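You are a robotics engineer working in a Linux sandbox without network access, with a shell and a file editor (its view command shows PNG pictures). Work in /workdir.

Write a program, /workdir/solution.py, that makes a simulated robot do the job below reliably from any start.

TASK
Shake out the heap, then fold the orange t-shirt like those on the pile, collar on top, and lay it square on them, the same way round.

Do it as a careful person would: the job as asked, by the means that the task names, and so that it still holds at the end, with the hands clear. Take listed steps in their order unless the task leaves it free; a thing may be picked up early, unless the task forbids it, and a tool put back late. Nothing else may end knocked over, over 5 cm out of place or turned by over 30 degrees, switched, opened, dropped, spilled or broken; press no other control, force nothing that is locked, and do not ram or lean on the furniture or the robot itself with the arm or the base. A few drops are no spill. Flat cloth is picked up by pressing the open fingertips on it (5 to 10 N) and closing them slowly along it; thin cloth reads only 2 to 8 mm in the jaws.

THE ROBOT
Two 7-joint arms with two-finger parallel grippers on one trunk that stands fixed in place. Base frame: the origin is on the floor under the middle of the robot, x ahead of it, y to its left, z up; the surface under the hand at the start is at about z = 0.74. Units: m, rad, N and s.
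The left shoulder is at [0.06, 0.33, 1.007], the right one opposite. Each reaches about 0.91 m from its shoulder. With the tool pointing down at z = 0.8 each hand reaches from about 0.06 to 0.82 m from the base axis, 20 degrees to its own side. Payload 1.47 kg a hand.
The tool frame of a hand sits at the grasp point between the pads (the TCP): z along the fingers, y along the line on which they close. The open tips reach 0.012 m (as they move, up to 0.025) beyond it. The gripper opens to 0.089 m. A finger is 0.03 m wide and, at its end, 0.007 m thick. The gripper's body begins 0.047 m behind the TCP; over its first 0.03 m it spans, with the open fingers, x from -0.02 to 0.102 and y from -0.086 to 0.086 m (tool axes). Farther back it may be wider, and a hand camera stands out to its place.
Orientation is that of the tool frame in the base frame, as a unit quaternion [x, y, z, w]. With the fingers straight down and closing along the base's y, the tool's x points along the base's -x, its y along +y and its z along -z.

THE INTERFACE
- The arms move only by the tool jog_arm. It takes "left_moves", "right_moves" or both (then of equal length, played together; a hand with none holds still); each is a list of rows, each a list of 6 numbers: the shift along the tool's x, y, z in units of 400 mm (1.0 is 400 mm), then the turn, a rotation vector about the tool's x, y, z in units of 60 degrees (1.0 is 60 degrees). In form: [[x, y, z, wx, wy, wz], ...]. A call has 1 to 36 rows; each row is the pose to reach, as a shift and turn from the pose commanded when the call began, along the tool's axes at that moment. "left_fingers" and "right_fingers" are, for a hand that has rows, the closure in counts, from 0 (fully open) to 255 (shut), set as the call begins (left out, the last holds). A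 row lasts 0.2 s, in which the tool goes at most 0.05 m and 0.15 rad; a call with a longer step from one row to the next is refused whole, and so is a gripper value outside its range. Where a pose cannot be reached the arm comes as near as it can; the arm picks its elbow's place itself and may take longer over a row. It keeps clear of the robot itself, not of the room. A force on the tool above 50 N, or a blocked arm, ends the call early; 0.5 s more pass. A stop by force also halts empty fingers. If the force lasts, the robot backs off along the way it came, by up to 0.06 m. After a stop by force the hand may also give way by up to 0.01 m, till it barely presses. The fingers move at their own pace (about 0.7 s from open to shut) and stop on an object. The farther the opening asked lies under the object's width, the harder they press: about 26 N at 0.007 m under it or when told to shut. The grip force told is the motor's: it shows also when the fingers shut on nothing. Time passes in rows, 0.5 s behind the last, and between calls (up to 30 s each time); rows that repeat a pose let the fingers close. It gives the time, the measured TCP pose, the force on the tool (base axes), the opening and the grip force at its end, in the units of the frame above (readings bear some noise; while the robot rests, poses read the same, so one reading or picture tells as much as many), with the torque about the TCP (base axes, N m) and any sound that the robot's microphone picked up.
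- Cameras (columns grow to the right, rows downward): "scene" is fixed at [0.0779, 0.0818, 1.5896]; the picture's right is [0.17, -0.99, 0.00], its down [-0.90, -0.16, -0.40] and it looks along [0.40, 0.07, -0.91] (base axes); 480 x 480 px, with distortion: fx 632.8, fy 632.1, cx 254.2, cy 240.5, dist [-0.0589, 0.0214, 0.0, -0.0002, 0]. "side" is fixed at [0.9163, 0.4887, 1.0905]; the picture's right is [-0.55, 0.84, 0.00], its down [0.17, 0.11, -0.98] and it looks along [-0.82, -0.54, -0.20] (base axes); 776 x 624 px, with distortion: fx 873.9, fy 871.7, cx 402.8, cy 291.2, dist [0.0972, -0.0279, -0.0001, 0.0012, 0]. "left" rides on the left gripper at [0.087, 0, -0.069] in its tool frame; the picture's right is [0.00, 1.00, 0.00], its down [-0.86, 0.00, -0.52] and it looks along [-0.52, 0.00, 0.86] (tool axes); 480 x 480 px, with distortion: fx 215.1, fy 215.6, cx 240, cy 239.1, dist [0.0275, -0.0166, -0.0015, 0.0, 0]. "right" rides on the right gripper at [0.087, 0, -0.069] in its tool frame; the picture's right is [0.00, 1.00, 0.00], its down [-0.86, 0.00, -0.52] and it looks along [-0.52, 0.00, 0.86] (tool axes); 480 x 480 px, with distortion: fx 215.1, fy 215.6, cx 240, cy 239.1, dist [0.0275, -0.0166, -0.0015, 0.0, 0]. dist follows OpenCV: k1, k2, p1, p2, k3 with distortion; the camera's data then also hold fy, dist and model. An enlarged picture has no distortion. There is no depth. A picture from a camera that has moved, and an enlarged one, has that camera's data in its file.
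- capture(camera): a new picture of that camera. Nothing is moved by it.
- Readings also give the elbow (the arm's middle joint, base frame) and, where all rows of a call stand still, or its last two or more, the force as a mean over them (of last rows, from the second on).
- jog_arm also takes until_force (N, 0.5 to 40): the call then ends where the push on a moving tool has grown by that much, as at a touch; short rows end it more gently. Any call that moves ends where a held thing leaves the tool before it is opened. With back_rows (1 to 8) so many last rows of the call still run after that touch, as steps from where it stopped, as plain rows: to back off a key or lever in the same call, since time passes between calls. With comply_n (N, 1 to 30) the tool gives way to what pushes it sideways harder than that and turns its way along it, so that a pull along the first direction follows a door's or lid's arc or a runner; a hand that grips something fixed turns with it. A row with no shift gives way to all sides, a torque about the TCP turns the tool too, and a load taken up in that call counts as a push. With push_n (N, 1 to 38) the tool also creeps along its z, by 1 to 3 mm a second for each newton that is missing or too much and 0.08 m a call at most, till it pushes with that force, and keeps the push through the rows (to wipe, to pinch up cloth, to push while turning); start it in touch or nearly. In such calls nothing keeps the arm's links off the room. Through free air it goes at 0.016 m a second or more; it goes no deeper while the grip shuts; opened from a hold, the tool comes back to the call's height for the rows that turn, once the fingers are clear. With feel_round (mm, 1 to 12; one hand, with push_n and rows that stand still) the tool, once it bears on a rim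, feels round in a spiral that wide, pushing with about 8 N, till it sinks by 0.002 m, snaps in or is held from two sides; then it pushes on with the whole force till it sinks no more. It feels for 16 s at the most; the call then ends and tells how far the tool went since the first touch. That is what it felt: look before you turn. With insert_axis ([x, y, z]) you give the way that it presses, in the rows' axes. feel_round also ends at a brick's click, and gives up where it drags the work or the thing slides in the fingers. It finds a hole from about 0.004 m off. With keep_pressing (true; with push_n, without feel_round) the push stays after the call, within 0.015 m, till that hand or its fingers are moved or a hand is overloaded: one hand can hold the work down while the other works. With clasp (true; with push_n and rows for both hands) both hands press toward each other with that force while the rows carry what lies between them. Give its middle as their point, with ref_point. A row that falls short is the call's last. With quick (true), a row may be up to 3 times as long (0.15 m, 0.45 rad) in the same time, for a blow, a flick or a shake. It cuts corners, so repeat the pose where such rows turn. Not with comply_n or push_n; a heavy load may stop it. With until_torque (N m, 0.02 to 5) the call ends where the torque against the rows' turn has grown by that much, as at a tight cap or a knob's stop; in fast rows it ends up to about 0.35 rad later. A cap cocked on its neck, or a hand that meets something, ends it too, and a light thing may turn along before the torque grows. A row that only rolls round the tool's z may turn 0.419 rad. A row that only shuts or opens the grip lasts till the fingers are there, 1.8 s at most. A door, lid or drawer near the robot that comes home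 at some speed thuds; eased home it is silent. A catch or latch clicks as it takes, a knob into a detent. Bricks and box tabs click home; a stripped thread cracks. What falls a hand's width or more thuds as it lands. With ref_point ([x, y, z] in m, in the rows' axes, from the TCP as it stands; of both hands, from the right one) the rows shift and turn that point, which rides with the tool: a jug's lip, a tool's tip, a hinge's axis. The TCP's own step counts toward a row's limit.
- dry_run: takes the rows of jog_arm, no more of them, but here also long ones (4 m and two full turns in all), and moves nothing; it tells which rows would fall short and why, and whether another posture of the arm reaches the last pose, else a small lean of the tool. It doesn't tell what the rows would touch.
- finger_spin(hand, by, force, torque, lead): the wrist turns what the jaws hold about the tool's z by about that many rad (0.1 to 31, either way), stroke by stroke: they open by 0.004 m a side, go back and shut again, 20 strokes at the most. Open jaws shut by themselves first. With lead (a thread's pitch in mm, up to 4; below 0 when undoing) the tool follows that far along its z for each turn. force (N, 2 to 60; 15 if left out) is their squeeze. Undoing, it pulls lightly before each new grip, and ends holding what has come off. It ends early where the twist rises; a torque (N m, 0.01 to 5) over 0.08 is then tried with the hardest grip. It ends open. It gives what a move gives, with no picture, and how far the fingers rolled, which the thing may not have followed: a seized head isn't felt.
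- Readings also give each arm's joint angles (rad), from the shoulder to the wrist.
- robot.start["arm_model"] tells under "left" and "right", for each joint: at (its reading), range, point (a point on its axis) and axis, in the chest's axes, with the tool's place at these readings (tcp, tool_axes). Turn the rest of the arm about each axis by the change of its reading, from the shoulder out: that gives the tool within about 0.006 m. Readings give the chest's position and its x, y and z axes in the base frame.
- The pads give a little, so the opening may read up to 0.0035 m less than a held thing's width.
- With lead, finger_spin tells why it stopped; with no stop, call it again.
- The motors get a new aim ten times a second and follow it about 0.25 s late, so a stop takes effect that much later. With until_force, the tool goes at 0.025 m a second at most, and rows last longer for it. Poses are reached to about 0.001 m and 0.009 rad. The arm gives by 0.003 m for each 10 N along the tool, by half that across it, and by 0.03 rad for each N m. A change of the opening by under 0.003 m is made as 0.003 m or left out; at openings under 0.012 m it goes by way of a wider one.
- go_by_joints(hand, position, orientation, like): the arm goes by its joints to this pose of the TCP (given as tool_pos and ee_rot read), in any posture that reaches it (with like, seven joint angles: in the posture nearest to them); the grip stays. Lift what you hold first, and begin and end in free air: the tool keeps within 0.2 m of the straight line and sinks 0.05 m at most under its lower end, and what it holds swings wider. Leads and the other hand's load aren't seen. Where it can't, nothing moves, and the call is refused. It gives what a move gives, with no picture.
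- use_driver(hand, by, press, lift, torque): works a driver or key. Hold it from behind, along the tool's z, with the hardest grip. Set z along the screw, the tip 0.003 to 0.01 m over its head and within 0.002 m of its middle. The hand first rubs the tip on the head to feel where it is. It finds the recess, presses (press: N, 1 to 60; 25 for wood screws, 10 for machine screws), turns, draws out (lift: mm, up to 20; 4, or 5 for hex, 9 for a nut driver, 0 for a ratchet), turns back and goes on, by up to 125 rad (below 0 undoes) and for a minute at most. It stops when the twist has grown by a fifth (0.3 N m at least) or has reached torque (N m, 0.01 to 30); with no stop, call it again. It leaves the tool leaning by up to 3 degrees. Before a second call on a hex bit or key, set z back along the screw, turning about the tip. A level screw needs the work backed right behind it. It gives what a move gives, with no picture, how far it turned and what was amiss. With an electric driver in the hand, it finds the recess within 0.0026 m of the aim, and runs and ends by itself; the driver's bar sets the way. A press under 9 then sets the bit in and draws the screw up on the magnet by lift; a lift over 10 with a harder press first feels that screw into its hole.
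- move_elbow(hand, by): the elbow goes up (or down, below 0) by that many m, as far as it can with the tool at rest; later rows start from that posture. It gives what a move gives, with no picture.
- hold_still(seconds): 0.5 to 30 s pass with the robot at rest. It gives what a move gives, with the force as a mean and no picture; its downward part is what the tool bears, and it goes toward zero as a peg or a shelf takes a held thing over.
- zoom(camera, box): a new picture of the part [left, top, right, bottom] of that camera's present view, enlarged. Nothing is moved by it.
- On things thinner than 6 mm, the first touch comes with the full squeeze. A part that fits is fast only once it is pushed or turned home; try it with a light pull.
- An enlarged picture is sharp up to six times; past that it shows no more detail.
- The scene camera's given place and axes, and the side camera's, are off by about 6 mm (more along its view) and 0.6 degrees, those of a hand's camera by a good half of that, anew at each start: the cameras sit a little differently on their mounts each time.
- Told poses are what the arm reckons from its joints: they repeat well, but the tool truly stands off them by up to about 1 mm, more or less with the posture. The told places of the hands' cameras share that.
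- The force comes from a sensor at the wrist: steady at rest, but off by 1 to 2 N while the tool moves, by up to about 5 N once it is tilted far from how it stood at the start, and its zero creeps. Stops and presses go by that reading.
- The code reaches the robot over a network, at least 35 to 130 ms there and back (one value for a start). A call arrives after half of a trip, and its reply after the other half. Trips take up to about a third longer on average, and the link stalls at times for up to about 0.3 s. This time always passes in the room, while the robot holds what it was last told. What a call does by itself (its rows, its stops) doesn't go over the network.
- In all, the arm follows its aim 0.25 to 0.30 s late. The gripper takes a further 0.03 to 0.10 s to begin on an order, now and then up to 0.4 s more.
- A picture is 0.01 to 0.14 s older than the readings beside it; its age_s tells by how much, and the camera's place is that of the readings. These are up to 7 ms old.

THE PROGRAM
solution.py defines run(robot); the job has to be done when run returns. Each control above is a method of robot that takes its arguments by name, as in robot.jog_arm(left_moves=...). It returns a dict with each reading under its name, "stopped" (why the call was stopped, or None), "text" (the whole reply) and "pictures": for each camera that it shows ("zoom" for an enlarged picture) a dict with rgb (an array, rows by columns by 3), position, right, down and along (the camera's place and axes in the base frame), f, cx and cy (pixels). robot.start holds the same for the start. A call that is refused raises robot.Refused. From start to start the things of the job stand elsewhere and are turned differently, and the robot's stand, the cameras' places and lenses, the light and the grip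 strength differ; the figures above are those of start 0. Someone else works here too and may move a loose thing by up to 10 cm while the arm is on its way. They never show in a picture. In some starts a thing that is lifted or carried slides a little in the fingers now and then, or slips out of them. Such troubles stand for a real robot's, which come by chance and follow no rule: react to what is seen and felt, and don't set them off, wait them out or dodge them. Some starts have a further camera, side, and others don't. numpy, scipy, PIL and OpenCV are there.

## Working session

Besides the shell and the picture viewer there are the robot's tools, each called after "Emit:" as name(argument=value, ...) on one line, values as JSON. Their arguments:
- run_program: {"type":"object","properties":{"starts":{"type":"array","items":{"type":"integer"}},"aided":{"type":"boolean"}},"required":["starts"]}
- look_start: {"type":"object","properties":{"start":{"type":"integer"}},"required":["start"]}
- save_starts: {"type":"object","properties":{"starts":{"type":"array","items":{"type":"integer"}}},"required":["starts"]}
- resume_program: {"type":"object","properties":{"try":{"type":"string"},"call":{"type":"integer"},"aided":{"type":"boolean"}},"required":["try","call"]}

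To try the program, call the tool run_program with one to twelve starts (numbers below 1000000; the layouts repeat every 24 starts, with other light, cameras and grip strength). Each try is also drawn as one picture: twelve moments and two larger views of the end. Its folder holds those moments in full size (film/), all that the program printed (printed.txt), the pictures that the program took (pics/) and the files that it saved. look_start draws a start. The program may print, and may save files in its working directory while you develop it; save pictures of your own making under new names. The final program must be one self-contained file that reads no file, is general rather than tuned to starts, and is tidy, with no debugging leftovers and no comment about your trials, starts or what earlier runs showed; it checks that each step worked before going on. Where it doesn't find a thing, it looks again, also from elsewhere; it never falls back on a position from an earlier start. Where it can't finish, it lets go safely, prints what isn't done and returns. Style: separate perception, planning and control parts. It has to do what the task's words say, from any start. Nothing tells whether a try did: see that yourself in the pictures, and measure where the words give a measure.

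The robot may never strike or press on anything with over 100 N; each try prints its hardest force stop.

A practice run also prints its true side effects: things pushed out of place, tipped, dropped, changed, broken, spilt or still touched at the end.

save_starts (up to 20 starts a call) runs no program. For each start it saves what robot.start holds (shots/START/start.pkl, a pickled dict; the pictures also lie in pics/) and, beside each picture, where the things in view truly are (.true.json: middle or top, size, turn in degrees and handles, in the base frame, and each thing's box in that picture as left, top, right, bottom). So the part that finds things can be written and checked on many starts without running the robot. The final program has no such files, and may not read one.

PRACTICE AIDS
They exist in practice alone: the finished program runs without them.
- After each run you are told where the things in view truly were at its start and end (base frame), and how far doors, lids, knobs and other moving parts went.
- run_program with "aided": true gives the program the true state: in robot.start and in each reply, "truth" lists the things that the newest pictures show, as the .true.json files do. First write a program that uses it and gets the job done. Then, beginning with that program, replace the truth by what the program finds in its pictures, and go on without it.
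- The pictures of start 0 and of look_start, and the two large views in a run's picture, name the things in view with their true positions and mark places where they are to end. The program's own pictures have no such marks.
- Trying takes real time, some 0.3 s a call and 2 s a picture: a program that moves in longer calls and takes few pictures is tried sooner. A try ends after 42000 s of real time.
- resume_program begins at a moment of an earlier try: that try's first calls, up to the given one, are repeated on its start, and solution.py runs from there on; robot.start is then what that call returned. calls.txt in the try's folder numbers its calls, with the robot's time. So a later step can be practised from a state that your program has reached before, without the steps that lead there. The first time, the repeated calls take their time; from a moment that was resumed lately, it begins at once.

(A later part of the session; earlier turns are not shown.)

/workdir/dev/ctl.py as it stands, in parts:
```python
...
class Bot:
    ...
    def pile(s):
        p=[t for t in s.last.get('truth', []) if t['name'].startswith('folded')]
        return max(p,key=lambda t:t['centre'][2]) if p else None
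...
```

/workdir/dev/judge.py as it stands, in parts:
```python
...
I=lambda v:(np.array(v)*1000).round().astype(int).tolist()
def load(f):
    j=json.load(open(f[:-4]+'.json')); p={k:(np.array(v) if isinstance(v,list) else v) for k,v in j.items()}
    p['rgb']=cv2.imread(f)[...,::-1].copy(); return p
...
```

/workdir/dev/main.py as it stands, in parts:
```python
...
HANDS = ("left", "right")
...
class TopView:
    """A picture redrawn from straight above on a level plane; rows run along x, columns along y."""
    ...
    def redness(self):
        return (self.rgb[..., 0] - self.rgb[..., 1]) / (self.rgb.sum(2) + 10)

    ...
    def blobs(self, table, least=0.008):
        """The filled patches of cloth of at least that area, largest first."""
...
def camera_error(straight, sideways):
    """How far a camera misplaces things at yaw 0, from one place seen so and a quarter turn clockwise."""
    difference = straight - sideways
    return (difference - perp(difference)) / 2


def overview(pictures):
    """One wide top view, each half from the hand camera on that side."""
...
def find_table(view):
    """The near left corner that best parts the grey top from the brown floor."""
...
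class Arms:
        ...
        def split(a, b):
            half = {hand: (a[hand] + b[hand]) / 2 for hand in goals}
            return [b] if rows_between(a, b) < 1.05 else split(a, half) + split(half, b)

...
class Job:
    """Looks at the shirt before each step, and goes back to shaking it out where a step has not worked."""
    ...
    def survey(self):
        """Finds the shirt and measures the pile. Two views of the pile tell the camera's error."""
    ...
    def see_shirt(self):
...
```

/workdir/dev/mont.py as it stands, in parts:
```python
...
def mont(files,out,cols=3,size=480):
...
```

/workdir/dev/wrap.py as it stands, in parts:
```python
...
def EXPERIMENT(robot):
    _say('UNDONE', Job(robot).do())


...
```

View /workdir/view/m.png

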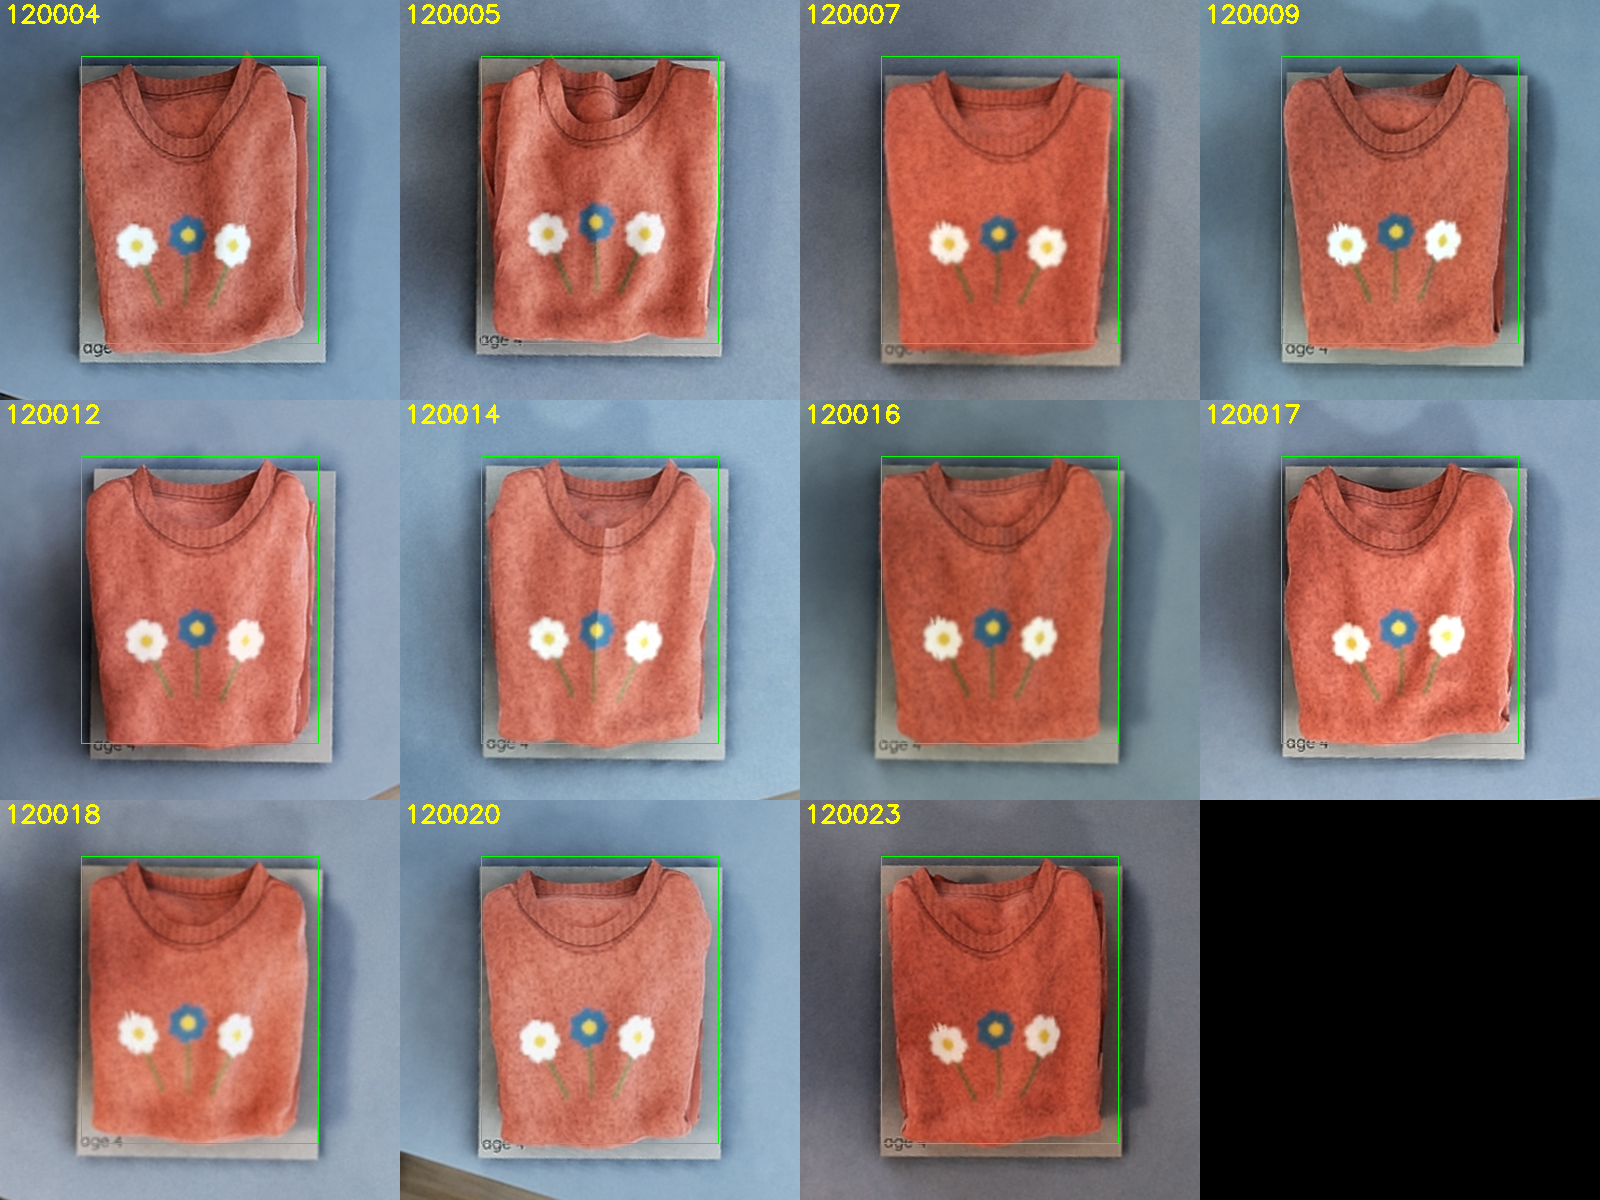

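View /workdir/runs/030_start120015/film.png

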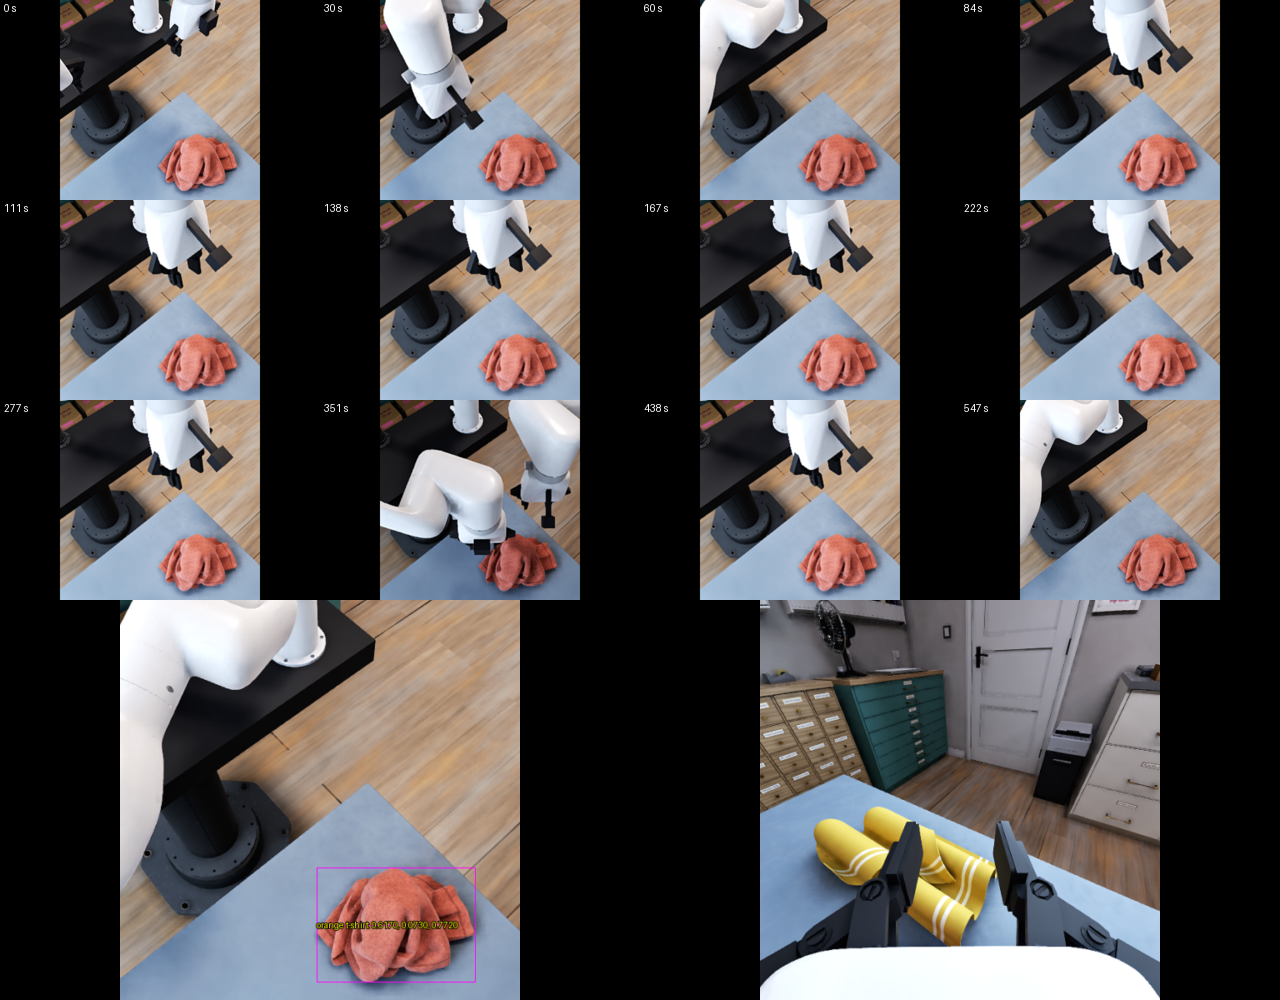

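```bash
cd /workdir; cat > dev/tb.py <<'E'
import sys,glob
sys.path.insert(0,'/workdir/dev')
from judge import *
def first(d):
    fs=sorted(glob.glob(d+'/pics/*_zoom.png'))[:2]
    return overview(dict(zip(HANDS,map(load,fs)))),fs
if __name__=='__main__':
    ims=[]
    for d in sys.argv[1:]:
        v,fs=first(d); t=find_table(v); n=int(d.split('start')[1]); L=LAY[n%24]
        print(d,t,L['near'],L['left'],[(I(b.centre),round(b.area,3)) for b in v.blobs(t)])
        r,g,b=v.rgb.transpose(2,0,1); total=r+g+b+10
        grey=((g-b)/total<0.018)&(total>0.35*np.median(total[v.seen])); nc=r-g<2.2*(g-b)+20
        s=np.zeros(v.rgb.shape,'u1'); s[grey&nc&v.seen]=(0,255,0); s[~grey&nc&v.seen]=(0,0,255)
        ims+=[*fs,(v.rgb*v.seen[...,None])[::-1,::-1,::-1].astype('u1'),s[::-1,::-1].copy()]
    mont(ims,'/workdir/view/m.png',2,580)
E
python3 dev/tb.py runs/030_start120015
```

```text
runs/030_start120015 Table(near=np.float64(0.21000000000000008), left=np.float64(-0.3309999999999994)) 0.4 0.21 [([634, -456], 0.043), ([621, 83], 0.029)]
```

View /workdir/view/m.png

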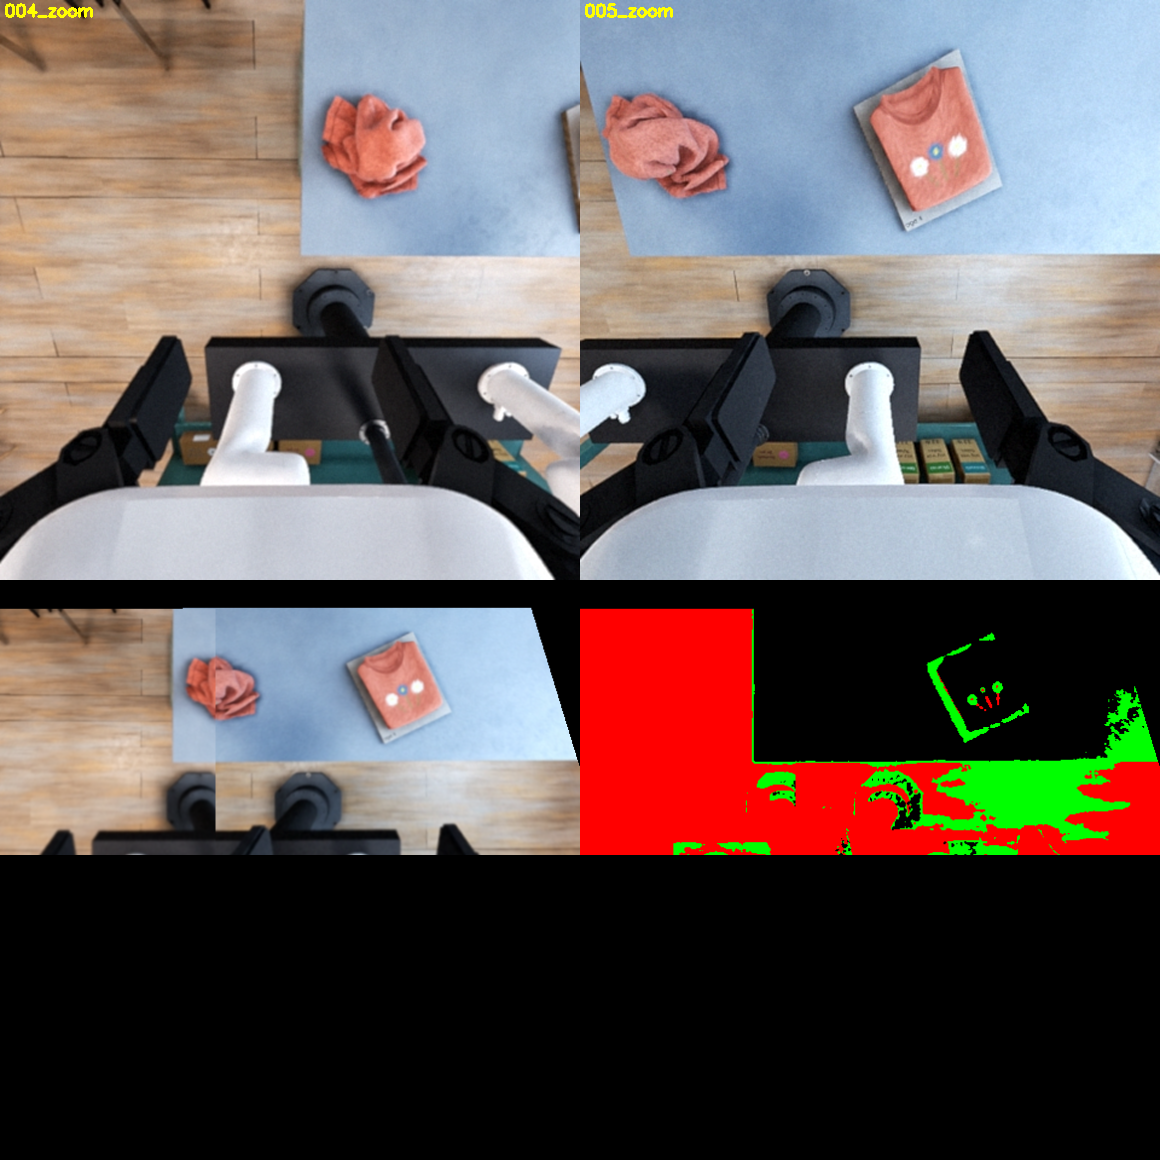

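```bash
cd /workdir
ls shots | wc -l; ls shots | head -70 | tr '\n' ' '; ls shots/$(ls shots | head -1) shots/$(ls shots | head -1)/pics; df -h /workdir | tail -1; nproc
```

```text
29
0 1 10 11 115 12 13 139 14 15 16 17 18 19 2 20 21 22 23 3 4 43 5 6 67 7 8 9 91 shots/0:
pics
start.pkl

shots/0/pics:
000_left.json
000_left.png
000_left.true.json
000_right.json
000_right.png
000_right.true.json
000_scene.json
000_scene.png
000_scene.true.json
000_side.json
000_side.png
000_side.true.json
/dev/vda        252G  3.6G   78G   5% /
2
```

Emit:
save_starts(starts=[200000,200001,200002,200003,200004,200005,200006,200007,200008,200009,200010,200011,200012,200013,200014,200015,200016,200017,200018,200019])

```text
shots/200000: start.pkl, pics/000_scene.true.json, pics/000_right.true.json, pics/000_left.true.json, pics/000_side.true.json
shots/200001: start.pkl, pics/000_scene.true.json, pics/000_right.true.json, pics/000_left.true.json, pics/000_side.true.json
shots/200002: start.pkl, pics/000_scene.true.json, pics/000_right.true.json, pics/000_left.true.json, pics/000_side.true.json
shots/200003: start.pkl, pics/000_scene.true.json, pics/000_right.true.json, pics/000_left.true.json, pics/000_side.true.json
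shots/200004: start.pkl, pics/000_scene.true.json, pics/000_right.true.json, pics/000_left.true.json, pics/000_side.true.json
shots/200005: start.pkl, pics/000_scene.true.json, pics/000_right.true.json, pics/000_left.true.json, pics/000_side.true.json
shots/200006: start.pkl, pics/000_scene.true.json, pics/000_right.true.json, pics/000_left.true.json, pics/000_side.true.json
shots/200007: start.pkl, pics/000_scene.true.json, pics/000_right.true.json, pics/000_left.true.json, pics/000_side.true.json
shots/200008: start.pkl, pics/000_scene.true.json, pics/000_right.true.json, pics/000_left.true.json, pics/000_side.true.json
shots/200009: start.pkl, pics/000_scene.true.json, pics/000_right.true.json, pics/000_left.true.json, pics/000_side.true.json
shots/200010: start.pkl, pics/000_scene.true.json, pics/000_right.true.json, pics/000_left.true.json, pics/000_side.true.json
shots/200011: start.pkl, pics/000_scene.true.json, pics/000_right.true.json, pics/000_left.true.json, pics/000_side.true.json
shots/200012: start.pkl, pics/000_scene.true.json, pics/000_right.true.json, pics/000_left.true.json, pics/000_side.true.json
shots/200013: start.pkl, pics/000_scene.true.json, pics/000_right.true.json, pics/000_left.true.json, pics/000_side.true.json
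shots/200014: start.pkl, pics/000_scene.true.json, pics/000_right.true.json, pics/000_left.true.json, pics/000_side.true.json
shots/200015: start.pkl, pics/000_scene.true.json, pics/000_right.true.json, pics/000_left.true.json, pics/000_side.true.json
shots/200016: start.pkl, pics/000_scene.true.json, pics/000_right.true.json, pics/000_left.true.json, pics/000_side.true.json
shots/200017: start.pkl, pics/000_scene.true.json, pics/000_right.true.json, pics/000_left.true.json, pics/000_side.true.json
shots/200018: start.pkl, pics/000_scene.true.json, pics/000_right.true.json, pics/000_left.true.json, pics/000_side.true.json
shots/200019: start.pkl, pics/000_scene.true.json, pics/000_right.true.json, pics/000_left.true.json, pics/000_side.true.json
```

Emit:
save_starts(starts=[200020,200021,200022,200023,200024,200025,200026,200027,200028,200029,200030,200031,200032,200033,200034,200035,200036,200037,200038,200039])

```text
shots/200020: start.pkl, pics/000_scene.true.json, pics/000_right.true.json, pics/000_left.true.json, pics/000_side.true.json
shots/200021: start.pkl, pics/000_scene.true.json, pics/000_right.true.json, pics/000_left.true.json, pics/000_side.true.json
shots/200022: start.pkl, pics/000_scene.true.json, pics/000_right.true.json, pics/000_left.true.json, pics/000_side.true.json
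shots/200023: start.pkl, pics/000_scene.true.json, pics/000_right.true.json, pics/000_left.true.json, pics/000_side.true.json
shots/200024: start.pkl, pics/000_scene.true.json, pics/000_right.true.json, pics/000_left.true.json, pics/000_side.true.json
shots/200025: start.pkl, pics/000_scene.true.json, pics/000_right.true.json, pics/000_left.true.json, pics/000_side.true.json
shots/200026: start.pkl, pics/000_scene.true.json, pics/000_right.true.json, pics/000_left.true.json, pics/000_side.true.json
shots/200027: start.pkl, pics/000_scene.true.json, pics/000_right.true.json, pics/000_left.true.json, pics/000_side.true.json
shots/200028: start.pkl, pics/000_scene.true.json, pics/000_right.true.json, pics/000_left.true.json, pics/000_side.true.json
shots/200029: start.pkl, pics/000_scene.true.json, pics/000_right.true.json, pics/000_left.true.json, pics/000_side.true.json
shots/200030: start.pkl, pics/000_scene.true.json, pics/000_right.true.json, pics/000_left.true.json, pics/000_side.true.json
shots/200031: start.pkl, pics/000_scene.true.json, pics/000_right.true.json, pics/000_left.true.json, pics/000_side.true.json
shots/200032: start.pkl, pics/000_scene.true.json, pics/000_right.true.json, pics/000_left.true.json, pics/000_side.true.json
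shots/200033: start.pkl, pics/000_scene.true.json, pics/000_right.true.json, pics/000_left.true.json, pics/000_side.true.json
shots/200034: start.pkl, pics/000_scene.true.json, pics/000_right.true.json, pics/000_left.true.json, pics/000_side.true.json
shots/200035: start.pkl, pics/000_scene.true.json, pics/000_right.true.json, pics/000_left.true.json, pics/000_side.true.json
shots/200036: start.pkl, pics/000_scene.true.json, pics/000_right.true.json, pics/000_left.true.json, pics/000_side.true.json
shots/200037: start.pkl, pics/000_scene.true.json, pics/000_right.true.json, pics/000_left.true.json, pics/000_side.true.json
shots/200038: start.pkl, pics/000_scene.true.json, pics/000_right.true.json, pics/000_left.true.json, pics/000_side.true.json
shots/200039: start.pkl, pics/000_scene.true.json, pics/000_right.true.json, pics/000_left.true.json, pics/000_side.true.json
```

Emit:
save_starts(starts=[200040,200041,200042,200043,200044,200045,200046,200047,200048,200049,200050,200051,200052,200053,200054,200055,200056,200057,200058,200059])

```text
shots/200040: start.pkl, pics/000_scene.true.json, pics/000_right.true.json, pics/000_left.true.json, pics/000_side.true.json
shots/200041: start.pkl, pics/000_scene.true.json, pics/000_right.true.json, pics/000_left.true.json, pics/000_side.true.json
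shots/200042: start.pkl, pics/000_scene.true.json, pics/000_right.true.json, pics/000_left.true.json, pics/000_side.true.json
shots/200043: start.pkl, pics/000_scene.true.json, pics/000_right.true.json, pics/000_left.true.json, pics/000_side.true.json
shots/200044: start.pkl, pics/000_scene.true.json, pics/000_right.true.json, pics/000_left.true.json, pics/000_side.true.json
shots/200045: start.pkl, pics/000_scene.true.json, pics/000_right.true.json, pics/000_left.true.json, pics/000_side.true.json
shots/200046: start.pkl, pics/000_scene.true.json, pics/000_right.true.json, pics/000_left.true.json, pics/000_side.true.json
shots/200047: start.pkl, pics/000_scene.true.json, pics/000_right.true.json, pics/000_left.true.json, pics/000_side.true.json
shots/200048: start.pkl, pics/000_scene.true.json, pics/000_right.true.json, pics/000_left.true.json, pics/000_side.true.json
shots/200049: start.pkl, pics/000_scene.true.json, pics/000_right.true.json, pics/000_left.true.json, pics/000_side.true.json
shots/200050: start.pkl, pics/000_scene.true.json, pics/000_right.true.json, pics/000_left.true.json, pics/000_side.true.json
shots/200051: start.pkl, pics/000_scene.true.json, pics/000_right.true.json, pics/000_left.true.json, pics/000_side.true.json
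shots/200052: start.pkl, pics/000_scene.true.json, pics/000_right.true.json, pics/000_left.true.json, pics/000_side.true.json
shots/200053: start.pkl, pics/000_scene.true.json, pics/000_right.true.json, pics/000_left.true.json, pics/000_side.true.json
shots/200054: start.pkl, pics/000_scene.true.json, pics/000_right.true.json, pics/000_left.true.json, pics/000_side.true.json
shots/200055: start.pkl, pics/000_scene.true.json, pics/000_right.true.json, pics/000_left.true.json, pics/000_side.true.json
shots/200056: start.pkl, pics/000_scene.true.json, pics/000_right.true.json, pics/000_left.true.json, pics/000_side.true.json
shots/200057: start.pkl, pics/000_scene.true.json, pics/000_right.true.json, pics/000_left.true.json, pics/000_side.true.json
shots/200058: start.pkl, pics/000_scene.true.json, pics/000_right.true.json, pics/000_left.true.json, pics/000_side.true.json
shots/200059: start.pkl, pics/000_scene.true.json, pics/000_right.true.json, pics/000_left.true.json, pics/000_side.true.json
```

Emit:
save_starts(starts=[200060,200061,200062,200063,200064,200065,200066,200067,200068,200069,200070,200071,200072,200073,200074,200075,200076,200077,200078,200079])

```text
shots/200060: start.pkl, pics/000_scene.true.json, pics/000_right.true.json, pics/000_left.true.json, pics/000_side.true.json
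shots/200061: start.pkl, pics/000_scene.true.json, pics/000_right.true.json, pics/000_left.true.json, pics/000_side.true.json
shots/200062: start.pkl, pics/000_scene.true.json, pics/000_right.true.json, pics/000_left.true.json, pics/000_side.true.json
shots/200063: start.pkl, pics/000_scene.true.json, pics/000_right.true.json, pics/000_left.true.json, pics/000_side.true.json
shots/200064: start.pkl, pics/000_scene.true.json, pics/000_right.true.json, pics/000_left.true.json, pics/000_side.true.json
shots/200065: start.pkl, pics/000_scene.true.json, pics/000_right.true.json, pics/000_left.true.json, pics/000_side.true.json
shots/200066: start.pkl, pics/000_scene.true.json, pics/000_right.true.json, pics/000_left.true.json, pics/000_side.true.json
shots/200067: start.pkl, pics/000_scene.true.json, pics/000_right.true.json, pics/000_left.true.json, pics/000_side.true.json
shots/200068: start.pkl, pics/000_scene.true.json, pics/000_right.true.json, pics/000_left.true.json, pics/000_side.true.json
shots/200069: start.pkl, pics/000_scene.true.json, pics/000_right.true.json, pics/000_left.true.json, pics/000_side.true.json
shots/200070: start.pkl, pics/000_scene.true.json, pics/000_right.true.json, pics/000_left.true.json, pics/000_side.true.json
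shots/200071: start.pkl, pics/000_scene.true.json, pics/000_right.true.json, pics/000_left.true.json, pics/000_side.true.json
shots/200072: start.pkl, pics/000_scene.true.json, pics/000_right.true.json, pics/000_left.true.json, pics/000_side.true.json
shots/200073: start.pkl, pics/000_scene.true.json, pics/000_right.true.json, pics/000_left.true.json, pics/000_side.true.json
shots/200074: start.pkl, pics/000_scene.true.json, pics/000_right.true.json, pics/000_left.true.json, pics/000_side.true.json
shots/200075: start.pkl, pics/000_scene.true.json, pics/000_right.true.json, pics/000_left.true.json, pics/000_side.true.json
shots/200076: start.pkl, pics/000_scene.true.json, pics/000_right.true.json, pics/000_left.true.json, pics/000_side.true.json
shots/200077: start.pkl, pics/000_scene.true.json, pics/000_right.true.json, pics/000_left.true.json, pics/000_side.true.json
shots/200078: start.pkl, pics/000_scene.true.json, pics/000_right.true.json, pics/000_left.true.json, pics/000_side.true.json
shots/200079: start.pkl, pics/000_scene.true.json, pics/000_right.true.json, pics/000_left.true.json, pics/000_side.true.json
```

Emit:
save_starts(starts=[200080,200081,200082,200083,200084,200085,200086,200087,200088,200089,200090,200091,200092,200093,200094,200095,200096,200097,200098,200099])

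```text
shots/200080: start.pkl, pics/000_scene.true.json, pics/000_right.true.json, pics/000_left.true.json, pics/000_side.true.json
shots/200081: start.pkl, pics/000_scene.true.json, pics/000_right.true.json, pics/000_left.true.json, pics/000_side.true.json
shots/200082: start.pkl, pics/000_scene.true.json, pics/000_right.true.json, pics/000_left.true.json, pics/000_side.true.json
shots/200083: start.pkl, pics/000_scene.true.json, pics/000_right.true.json, pics/000_left.true.json, pics/000_side.true.json
shots/200084: start.pkl, pics/000_scene.true.json, pics/000_right.true.json, pics/000_left.true.json, pics/000_side.true.json
shots/200085: start.pkl, pics/000_scene.true.json, pics/000_right.true.json, pics/000_left.true.json, pics/000_side.true.json
shots/200086: start.pkl, pics/000_scene.true.json, pics/000_right.true.json, pics/000_left.true.json, pics/000_side.true.json
shots/200087: start.pkl, pics/000_scene.true.json, pics/000_right.true.json, pics/000_left.true.json, pics/000_side.true.json
shots/200088: start.pkl, pics/000_scene.true.json, pics/000_right.true.json, pics/000_left.true.json, pics/000_side.true.json
shots/200089: start.pkl, pics/000_scene.true.json, pics/000_right.true.json, pics/000_left.true.json, pics/000_side.true.json
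shots/200090: start.pkl, pics/000_scene.true.json, pics/000_right.true.json, pics/000_left.true.json, pics/000_side.true.json
shots/200091: start.pkl, pics/000_scene.true.json, pics/000_right.true.json, pics/000_left.true.json, pics/000_side.true.json
shots/200092: start.pkl, pics/000_scene.true.json, pics/000_right.true.json, pics/000_left.true.json, pics/000_side.true.json
shots/200093: start.pkl, pics/000_scene.true.json, pics/000_right.true.json, pics/000_left.true.json, pics/000_side.true.json
shots/200094: start.pkl, pics/000_scene.true.json, pics/000_right.true.json, pics/000_left.true.json, pics/000_side.true.json
shots/200095: start.pkl, pics/000_scene.true.json, pics/000_right.true.json, pics/000_left.true.json, pics/000_side.true.json
shots/200096: start.pkl, pics/000_scene.true.json, pics/000_right.true.json, pics/000_left.true.json, pics/000_side.true.json
shots/200097: start.pkl, pics/000_scene.true.json, pics/000_right.true.json, pics/000_left.true.json, pics/000_side.true.json
shots/200098: start.pkl, pics/000_scene.true.json, pics/000_right.true.json, pics/000_left.true.json, pics/000_side.true.json
shots/200099: start.pkl, pics/000_scene.true.json, pics/000_right.true.json, pics/000_left.true.json, pics/000_side.true.json
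```

Emit:
save_starts(starts=[200100,200101,200102,200103,200104,200105,200106,200107,200108,200109,200110,200111,200112,200113,200114,200115,200116,200117,200118,200119])

```text
shots/200100: start.pkl, pics/000_scene.true.json, pics/000_right.true.json, pics/000_left.true.json, pics/000_side.true.json
shots/200101: start.pkl, pics/000_scene.true.json, pics/000_right.true.json, pics/000_left.true.json, pics/000_side.true.json
shots/200102: start.pkl, pics/000_scene.true.json, pics/000_right.true.json, pics/000_left.true.json, pics/000_side.true.json
shots/200103: start.pkl, pics/000_scene.true.json, pics/000_right.true.json, pics/000_left.true.json, pics/000_side.true.json
shots/200104: start.pkl, pics/000_scene.true.json, pics/000_right.true.json, pics/000_left.true.json, pics/000_side.true.json
shots/200105: start.pkl, pics/000_scene.true.json, pics/000_right.true.json, pics/000_left.true.json, pics/000_side.true.json
shots/200106: start.pkl, pics/000_scene.true.json, pics/000_right.true.json, pics/000_left.true.json, pics/000_side.true.json
shots/200107: start.pkl, pics/000_scene.true.json, pics/000_right.true.json, pics/000_left.true.json, pics/000_side.true.json
shots/200108: start.pkl, pics/000_scene.true.json, pics/000_right.true.json, pics/000_left.true.json, pics/000_side.true.json
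shots/200109: start.pkl, pics/000_scene.true.json, pics/000_right.true.json, pics/000_left.true.json, pics/000_side.true.json
shots/200110: start.pkl, pics/000_scene.true.json, pics/000_right.true.json, pics/000_left.true.json, pics/000_side.true.json
shots/200111: start.pkl, pics/000_scene.true.json, pics/000_right.true.json, pics/000_left.true.json, pics/000_side.true.json
shots/200112: start.pkl, pics/000_scene.true.json, pics/000_right.true.json, pics/000_left.true.json, pics/000_side.true.json
shots/200113: start.pkl, pics/000_scene.true.json, pics/000_right.true.json, pics/000_left.true.json, pics/000_side.true.json
shots/200114: start.pkl, pics/000_scene.true.json, pics/000_right.true.json, pics/000_left.true.json, pics/000_side.true.json
shots/200115: start.pkl, pics/000_scene.true.json, pics/000_right.true.json, pics/000_left.true.json, pics/000_side.true.json
shots/200116: start.pkl, pics/000_scene.true.json, pics/000_right.true.json, pics/000_left.true.json, pics/000_side.true.json
shots/200117: start.pkl, pics/000_scene.true.json, pics/000_right.true.json, pics/000_left.true.json, pics/000_side.true.json
shots/200118: start.pkl, pics/000_scene.true.json, pics/000_right.true.json, pics/000_left.true.json, pics/000_side.true.json
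shots/200119: start.pkl, pics/000_scene.true.json, pics/000_right.true.json, pics/000_left.true.json, pics/000_side.true.json
```

```bash
cd /workdir; cat shots/200000/pics/000_right.json | head -c 700; python3 -c "print(200000%24)"; ls runs | tr '\n' ' ' | cut -c1-300; ls runs/*/pics/004_zoom.png | wc -l; ls runs/022_start49 | head -30 | tr '\n' ' '
```

```text
{"position": [0.313, -0.2318, 1.1233], "right": [-0.0001, 1.0, -0.001], "down": [0.8551, 0.0006, 0.5184], "along": [0.5184, -0.0009, -0.8551], "f": 215.1, "cx": 240.0, "cy": 239.1, "fy": 215.6, "dist": [0.0275, -0.0166, -0.0015, 0.0, 0], "model": "radial", "age_s": 0.046}8
003_start0 004_start0 004_start2 004_start22 004_start7 005_start0 005_start13 005_start14 005_start16 005_start4 005_start7 005_start8 005_start9 006_start0 006_start1 006_start14 006_start18 006_start19 006_start22 006_start4 006_start7 006_start9 007_start0 007_start13 007_start14 007_start19 007
24
calls.txt end_scene.jpg end_side.jpg f020_scene.jpg f020_side.jpg f023_scene.jpg f023_side.jpg f026_scene.jpg f026_side.jpg f029_scene.jpg f029_side.jpg f041_scene.jpg f041_side.jpg f047_scene.jpg f047_side.jpg f050_scene.jpg f050_side.jpg f053_scene.jpg f053_side.jpg f056_scene.jpg f056_side.jpg f060_scene.jpg f060_side.jpg f063_scene.jpg f063_side.jpg f066_scene.jpg f066_side.jpg f070_scene.jpg f070_side.jpg f073_scene.jpg 
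```

```bash
cd /workdir; cmp solution.py dev/main_029.py && echo same; ls shots | wc -l; cat dev/lay.py | head -c 600; cat dev/mont.py; ls runs/012_start0 runs/022_start49/*.pkl | tr '\n' ' '; ls runs/*/wleft.pkl | wc -l; ls runs/*/v0*.pkl | wc -l
```

```text
same
149
LAY={0:{'near':0.26,'left':0.27,'pile':[0.497,-0.347],'pyaw':0.192,'s2':[0.482,0.158],'s3':[0.329,0.023],'c':[0.394,0.091]},1:{'near':0.45,'left':0.06,'pile':[0.67,-0.54],'pyaw':0.0,'s2':[0.68,-0.074],'s3':[0.507,-0.184],'c':[0.583,-0.126]},2:{'near':0.35,'left':0.12,'pile':[0.553,-0.487],'pyaw':-0.506,'s2':[0.583,-0.015],'s3':[0.4,-0.107],'c':[0.481,-0.057]},3:{'near':0.3,'left':0.11,'pile':[0.52,-0.49],'pyaw':0.0,'s2':[0.596,-0.022],'s3':[0.425,-0.134],'c':[0.5,-0.076]},4:{'near':0.22,'left':0.11,'pile':[0.415,-0.535],'pyaw':0.279,'s2':[0.469,-0.023],'s3':[0.31,-0.152],'c':[0.378,-0.086]},5:import sys,cv2,numpy as np,os
def mont(files,out,cols=3,size=480):
    ims=[]
    for f in files:
        im=cv2.imread(f) if isinstance(f,str) else f
        k=size/max(im.shape[:2]); im=cv2.resize(im,None,fx=k,fy=k,interpolation=cv2.INTER_AREA if k<1 else cv2.INTER_CUBIC)
        c=np.zeros((size,size,3),np.uint8); c[:im.shape[0],:im.shape[1]]=im[:size,:size]
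        if isinstance(f,str): cv2.putText(c,os.path.basename(f)[:-4],(4,16),0,0.55,(0,255,255),2)
        ims.append(c)
    cols=min(cols,len(ims))
    while len(ims)%cols: ims.append(np.zeros_like(ims[0]))
    cv2.imwrite(out,np.vstack([np.hstack(ims[i:i+cols]) for i in range(0,len(ims),cols)]))
if __name__=='__main__':
    mont(sys.argv[3:],'/workdir/view/m.png',int(sys.argv[1]),int(sys.argv[2]))
runs/022_start49/v01.pkl runs/022_start49/v02.pkl runs/022_start49/v03.pkl runs/022_start49/v04.pkl runs/022_start49/v05.pkl runs/022_start49/v06.pkl runs/022_start49/v07.pkl runs/022_start49/v08.pkl runs/022_start49/v09.pkl runs/022_start49/v10.pkl runs/022_start49/v11.pkl runs/022_start49/v12.pkl runs/022_start49/v13.pkl runs/022_start49/v14.pkl runs/022_start49/v15.pkl runs/022_start49/v16.pkl runs/022_start49/v17.pkl runs/022_start49/v18.pkl runs/022_start49/v19.pkl runs/022_start49/v20.pkl runs/022_start49/v21.pkl runs/022_start49/v22.pkl runs/022_start49/v23.pkl runs/022_start49/v24.pkl  runs/012_start0: calls.txt cleft.pkl cright.pkl film.png log.txt printed.txt scene.pkl solution.py wleft.pkl wright.pkl 36
497
```

```bash
cd /workdir; cat > dev/col.py <<'E'
"""colour stats of table/floor/cloth in the hand cameras' start pictures"""
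import sys,glob,pickle
sys.path.insert(0,'/workdir/dev')
from judge import *
rows=[]
for f in sorted(glob.glob('/workdir/shots/*/pics/000_right.png')+glob.glob('/workdir/runs/0[23]*/pics/000_right.png')):
    n=int(f.split('/')[3].split('start')[-1].split('_')[0]); L=LAY[n%24]
    for h in HANDS:
        p=load(f.replace('right',h)); p['rgb']=p['rgb'][:275]
        v=TopView(p,(.0,-1),(1.,1.),0.,.005); r,g,b=v.rgb.transpose(2,0,1); t=r+g+b+10
        on=v.seen&(v.x>L['near']+.03)&(v.y<L['left']-.03); off=v.seen&((v.x<L['near']-.03)|(v.y>L['left']+.03))&(t>150)
        cl=on&ndimage.binary_erosion(v.redness()>.07,iterations=2); tab=on&~ndimage.binary_dilation(v.redness()>.03,iterations=8)
        med=lambda m:np.median(v.rgb[m],0) if m.sum()>60 else np.full(3,np.nan)
        rows.append((n,h,med(tab),med(off),med(cl),(tab&(r>225)).sum()/max(tab.sum(),1),(on&(r>250)&(r-b>15)).sum()))
pickle.dump(rows,open('/tmp/col.pkl','wb'))
for k,name in ((2,'table'),(3,'floor'),(4,'cloth')):
    A=np.array([r[k] for r in rows]); ok=~np.isnan(A[:,0]); A=A[ok]; R=[r for r,o in zip(rows,ok) if o]; t=A.sum(1)+10
    for nm,x in (('total',t),('b-r',(A[:,2]-A[:,0])/t),('g-b',(A[:,1]-A[:,2])/t),('r-g',(A[:,0]-A[:,1])/t)):
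        o=np.argsort(x); s=lambda i:f'{R[i][0]}{R[i][1][0]}'
        print(name,nm,len(x),np.percentile(x,[0,2,10,50,90,98,100]).round(3),[s(i) for i in o[:4]],[s(i) for i in o[-4:]])
print('sunny',[(r[0],r[1][0],round(r[5],2),r[6]) for r in sorted(rows,key=lambda r:-r[5])[:24]])
print([(r[2].round(),r[3].round(),r[4].round()) for r in rows if r[0]==120015])
E
python3 dev/col.py
```

```text
table total 346 [201.697 260.066 346.104 443.927 523.931 601.262 717.462] ['1l', '200041r', '200062l', '200022l'] ['200097r', '120011r', '2l', '2r']
table b-r 346 [-0.016  0.011  0.038  0.075  0.105  0.12   0.153] ['200111r', '200014r', '15l', '200086l'] ['120022r', '120012l', '200006r', '200064r']
table g-b 346 [-0.073 -0.064 -0.054 -0.037 -0.016 -0.005  0.013] ['200064r', '1l', '200006r', '120012l'] ['200097r', '200014r', '200061r', '200086l']
table r-g 346 [-0.08  -0.061 -0.053 -0.038 -0.02  -0.006  0.026] ['200064r', '200029l', '200006r', '200090l'] ['200033r', '15l', '200014r', '200111r']
floor total 345 [177.11  232.413 273.561 367.947 427.539 479.005 538.985] ['200062l', '200041r', '200110l', '200094l'] ['200027r', '200059l', '200027l', '200055l']
floor b-r 345 [-0.326 -0.258 -0.221 -0.176 -0.14  -0.123 -0.085] ['200111r', '200063r', '200026r', '200014r'] ['200079r', '200083r', '200117r', '120015r']
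floor g-b 345 [0.045 0.059 0.07  0.086 0.107 0.117 0.125] ['120015r', '200076r', '200089r', '200117r'] ['200098r', '200023r', '20r', '200026r']
floor r-g 345 [0.04  0.055 0.066 0.09  0.12  0.147 0.213] ['120015r', '200079r', '200117r', '120006l'] ['120012r', '200014r', '200063r', '200111r']
cloth total 346 [106.361 167.955 233.155 343.703 428.153 468.02  501.596] ['200062l', '120022l', '200086l', '200110l'] ['200057r', '200112r', '200109r', '200026r']
cloth b-r 346 [-0.501 -0.421 -0.381 -0.323 -0.261 -0.221 -0.189] ['200062l', '11l', '120022l', '200086l'] ['120015r', '120014r', '200064r', '200076r']
cloth g-b 346 [0.017 0.033 0.039 0.052 0.064 0.072 0.083] ['120015r', '200076r', '200006r', '200064r'] ['11r', '200014r', '200023l', '11l']
cloth r-g 346 [0.167 0.192 0.215 0.272 0.322 0.352 0.429] ['200109r', '120014r', '200076r', '200064r'] ['1l', '200110l', '120022l', '200062l']
sunny [(2, 'l', np.float64(0.84), np.int64(643)), (2, 'r', np.float64(0.62), np.int64(732)), (200008, 'r', np.float64(0.3), np.int64(1324)), (120011, 'r', np.float64(0.15), np.int64(385)), (200115, 'r', np.float64(0.13), np.int64(58)), (200011, 'r', np.float64(0.08), np.int64(202)), (200118, 'r', np.float64(0.01), np.int64(352)), (200106, 'l', np.float64(0.0), np.int64(0)), (200097, 'r', np.float64(0.0), np.int64(287)), (120009, 'l', np.float64(0.0), np.int64(567)), (200014, 'l', np.float64(0.0), np.int64(0)), (120009, 'r', np.float64(0.0), np.int64(177)), (120000, 'l', np.float64(0.0), np.int64(0)), (120000, 'r', np.float64(0.0), np.int64(0)), (120001, 'l', np.float64(0.0), np.int64(0)), (120001, 'r', np.float64(0.0), np.int64(1)), (120002, 'l', np.float64(0.0), np.int64(0)), (120002, 'r', np.float64(0.0), np.int64(0)), (120003, 'l', np.float64(0.0), np.int64(0)), (120003, 'r', np.float64(0.0), np.int64(0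)), (120006, 'l', np.float64(0.0), np.int64(0)), (120006, 'r', np.float64(0.0), np.int64(0)), (120008, 'l', np.float64(0.0), np.int64(0)), (120008, 'r', np.float64(0.0), np.int64(8))]
[(array([144., 166., 190.], dtype=float32), array([171., 142., 117.], dtype=float32), array([169.,  83.,  72.], dtype=float32)), (array([140., 171., 206.], dtype=float32), array([176., 157., 136.], dtype=float32), array([200., 116., 109.], dtype=float32))]
```

```bash
cd /workdir
cp dev/main.py solution.py; cat >> solution.py <<'E'


def run(robot):
    heap = [t for t in robot.start["truth"] if t["name"] == "orange t-shirt"]
    job = Job(robot)
    try:
        job.survey()
        job.see_shirt()
        print(np.round(job.table, 3), job.pile.centre.round(3), np.round(job.pile[1:], 3), round(job.top, 3), job.arms.camera_error.round(4))
    except Exception as e:
        print("ERR", repr(e))
E
```

```text
(no output)
```

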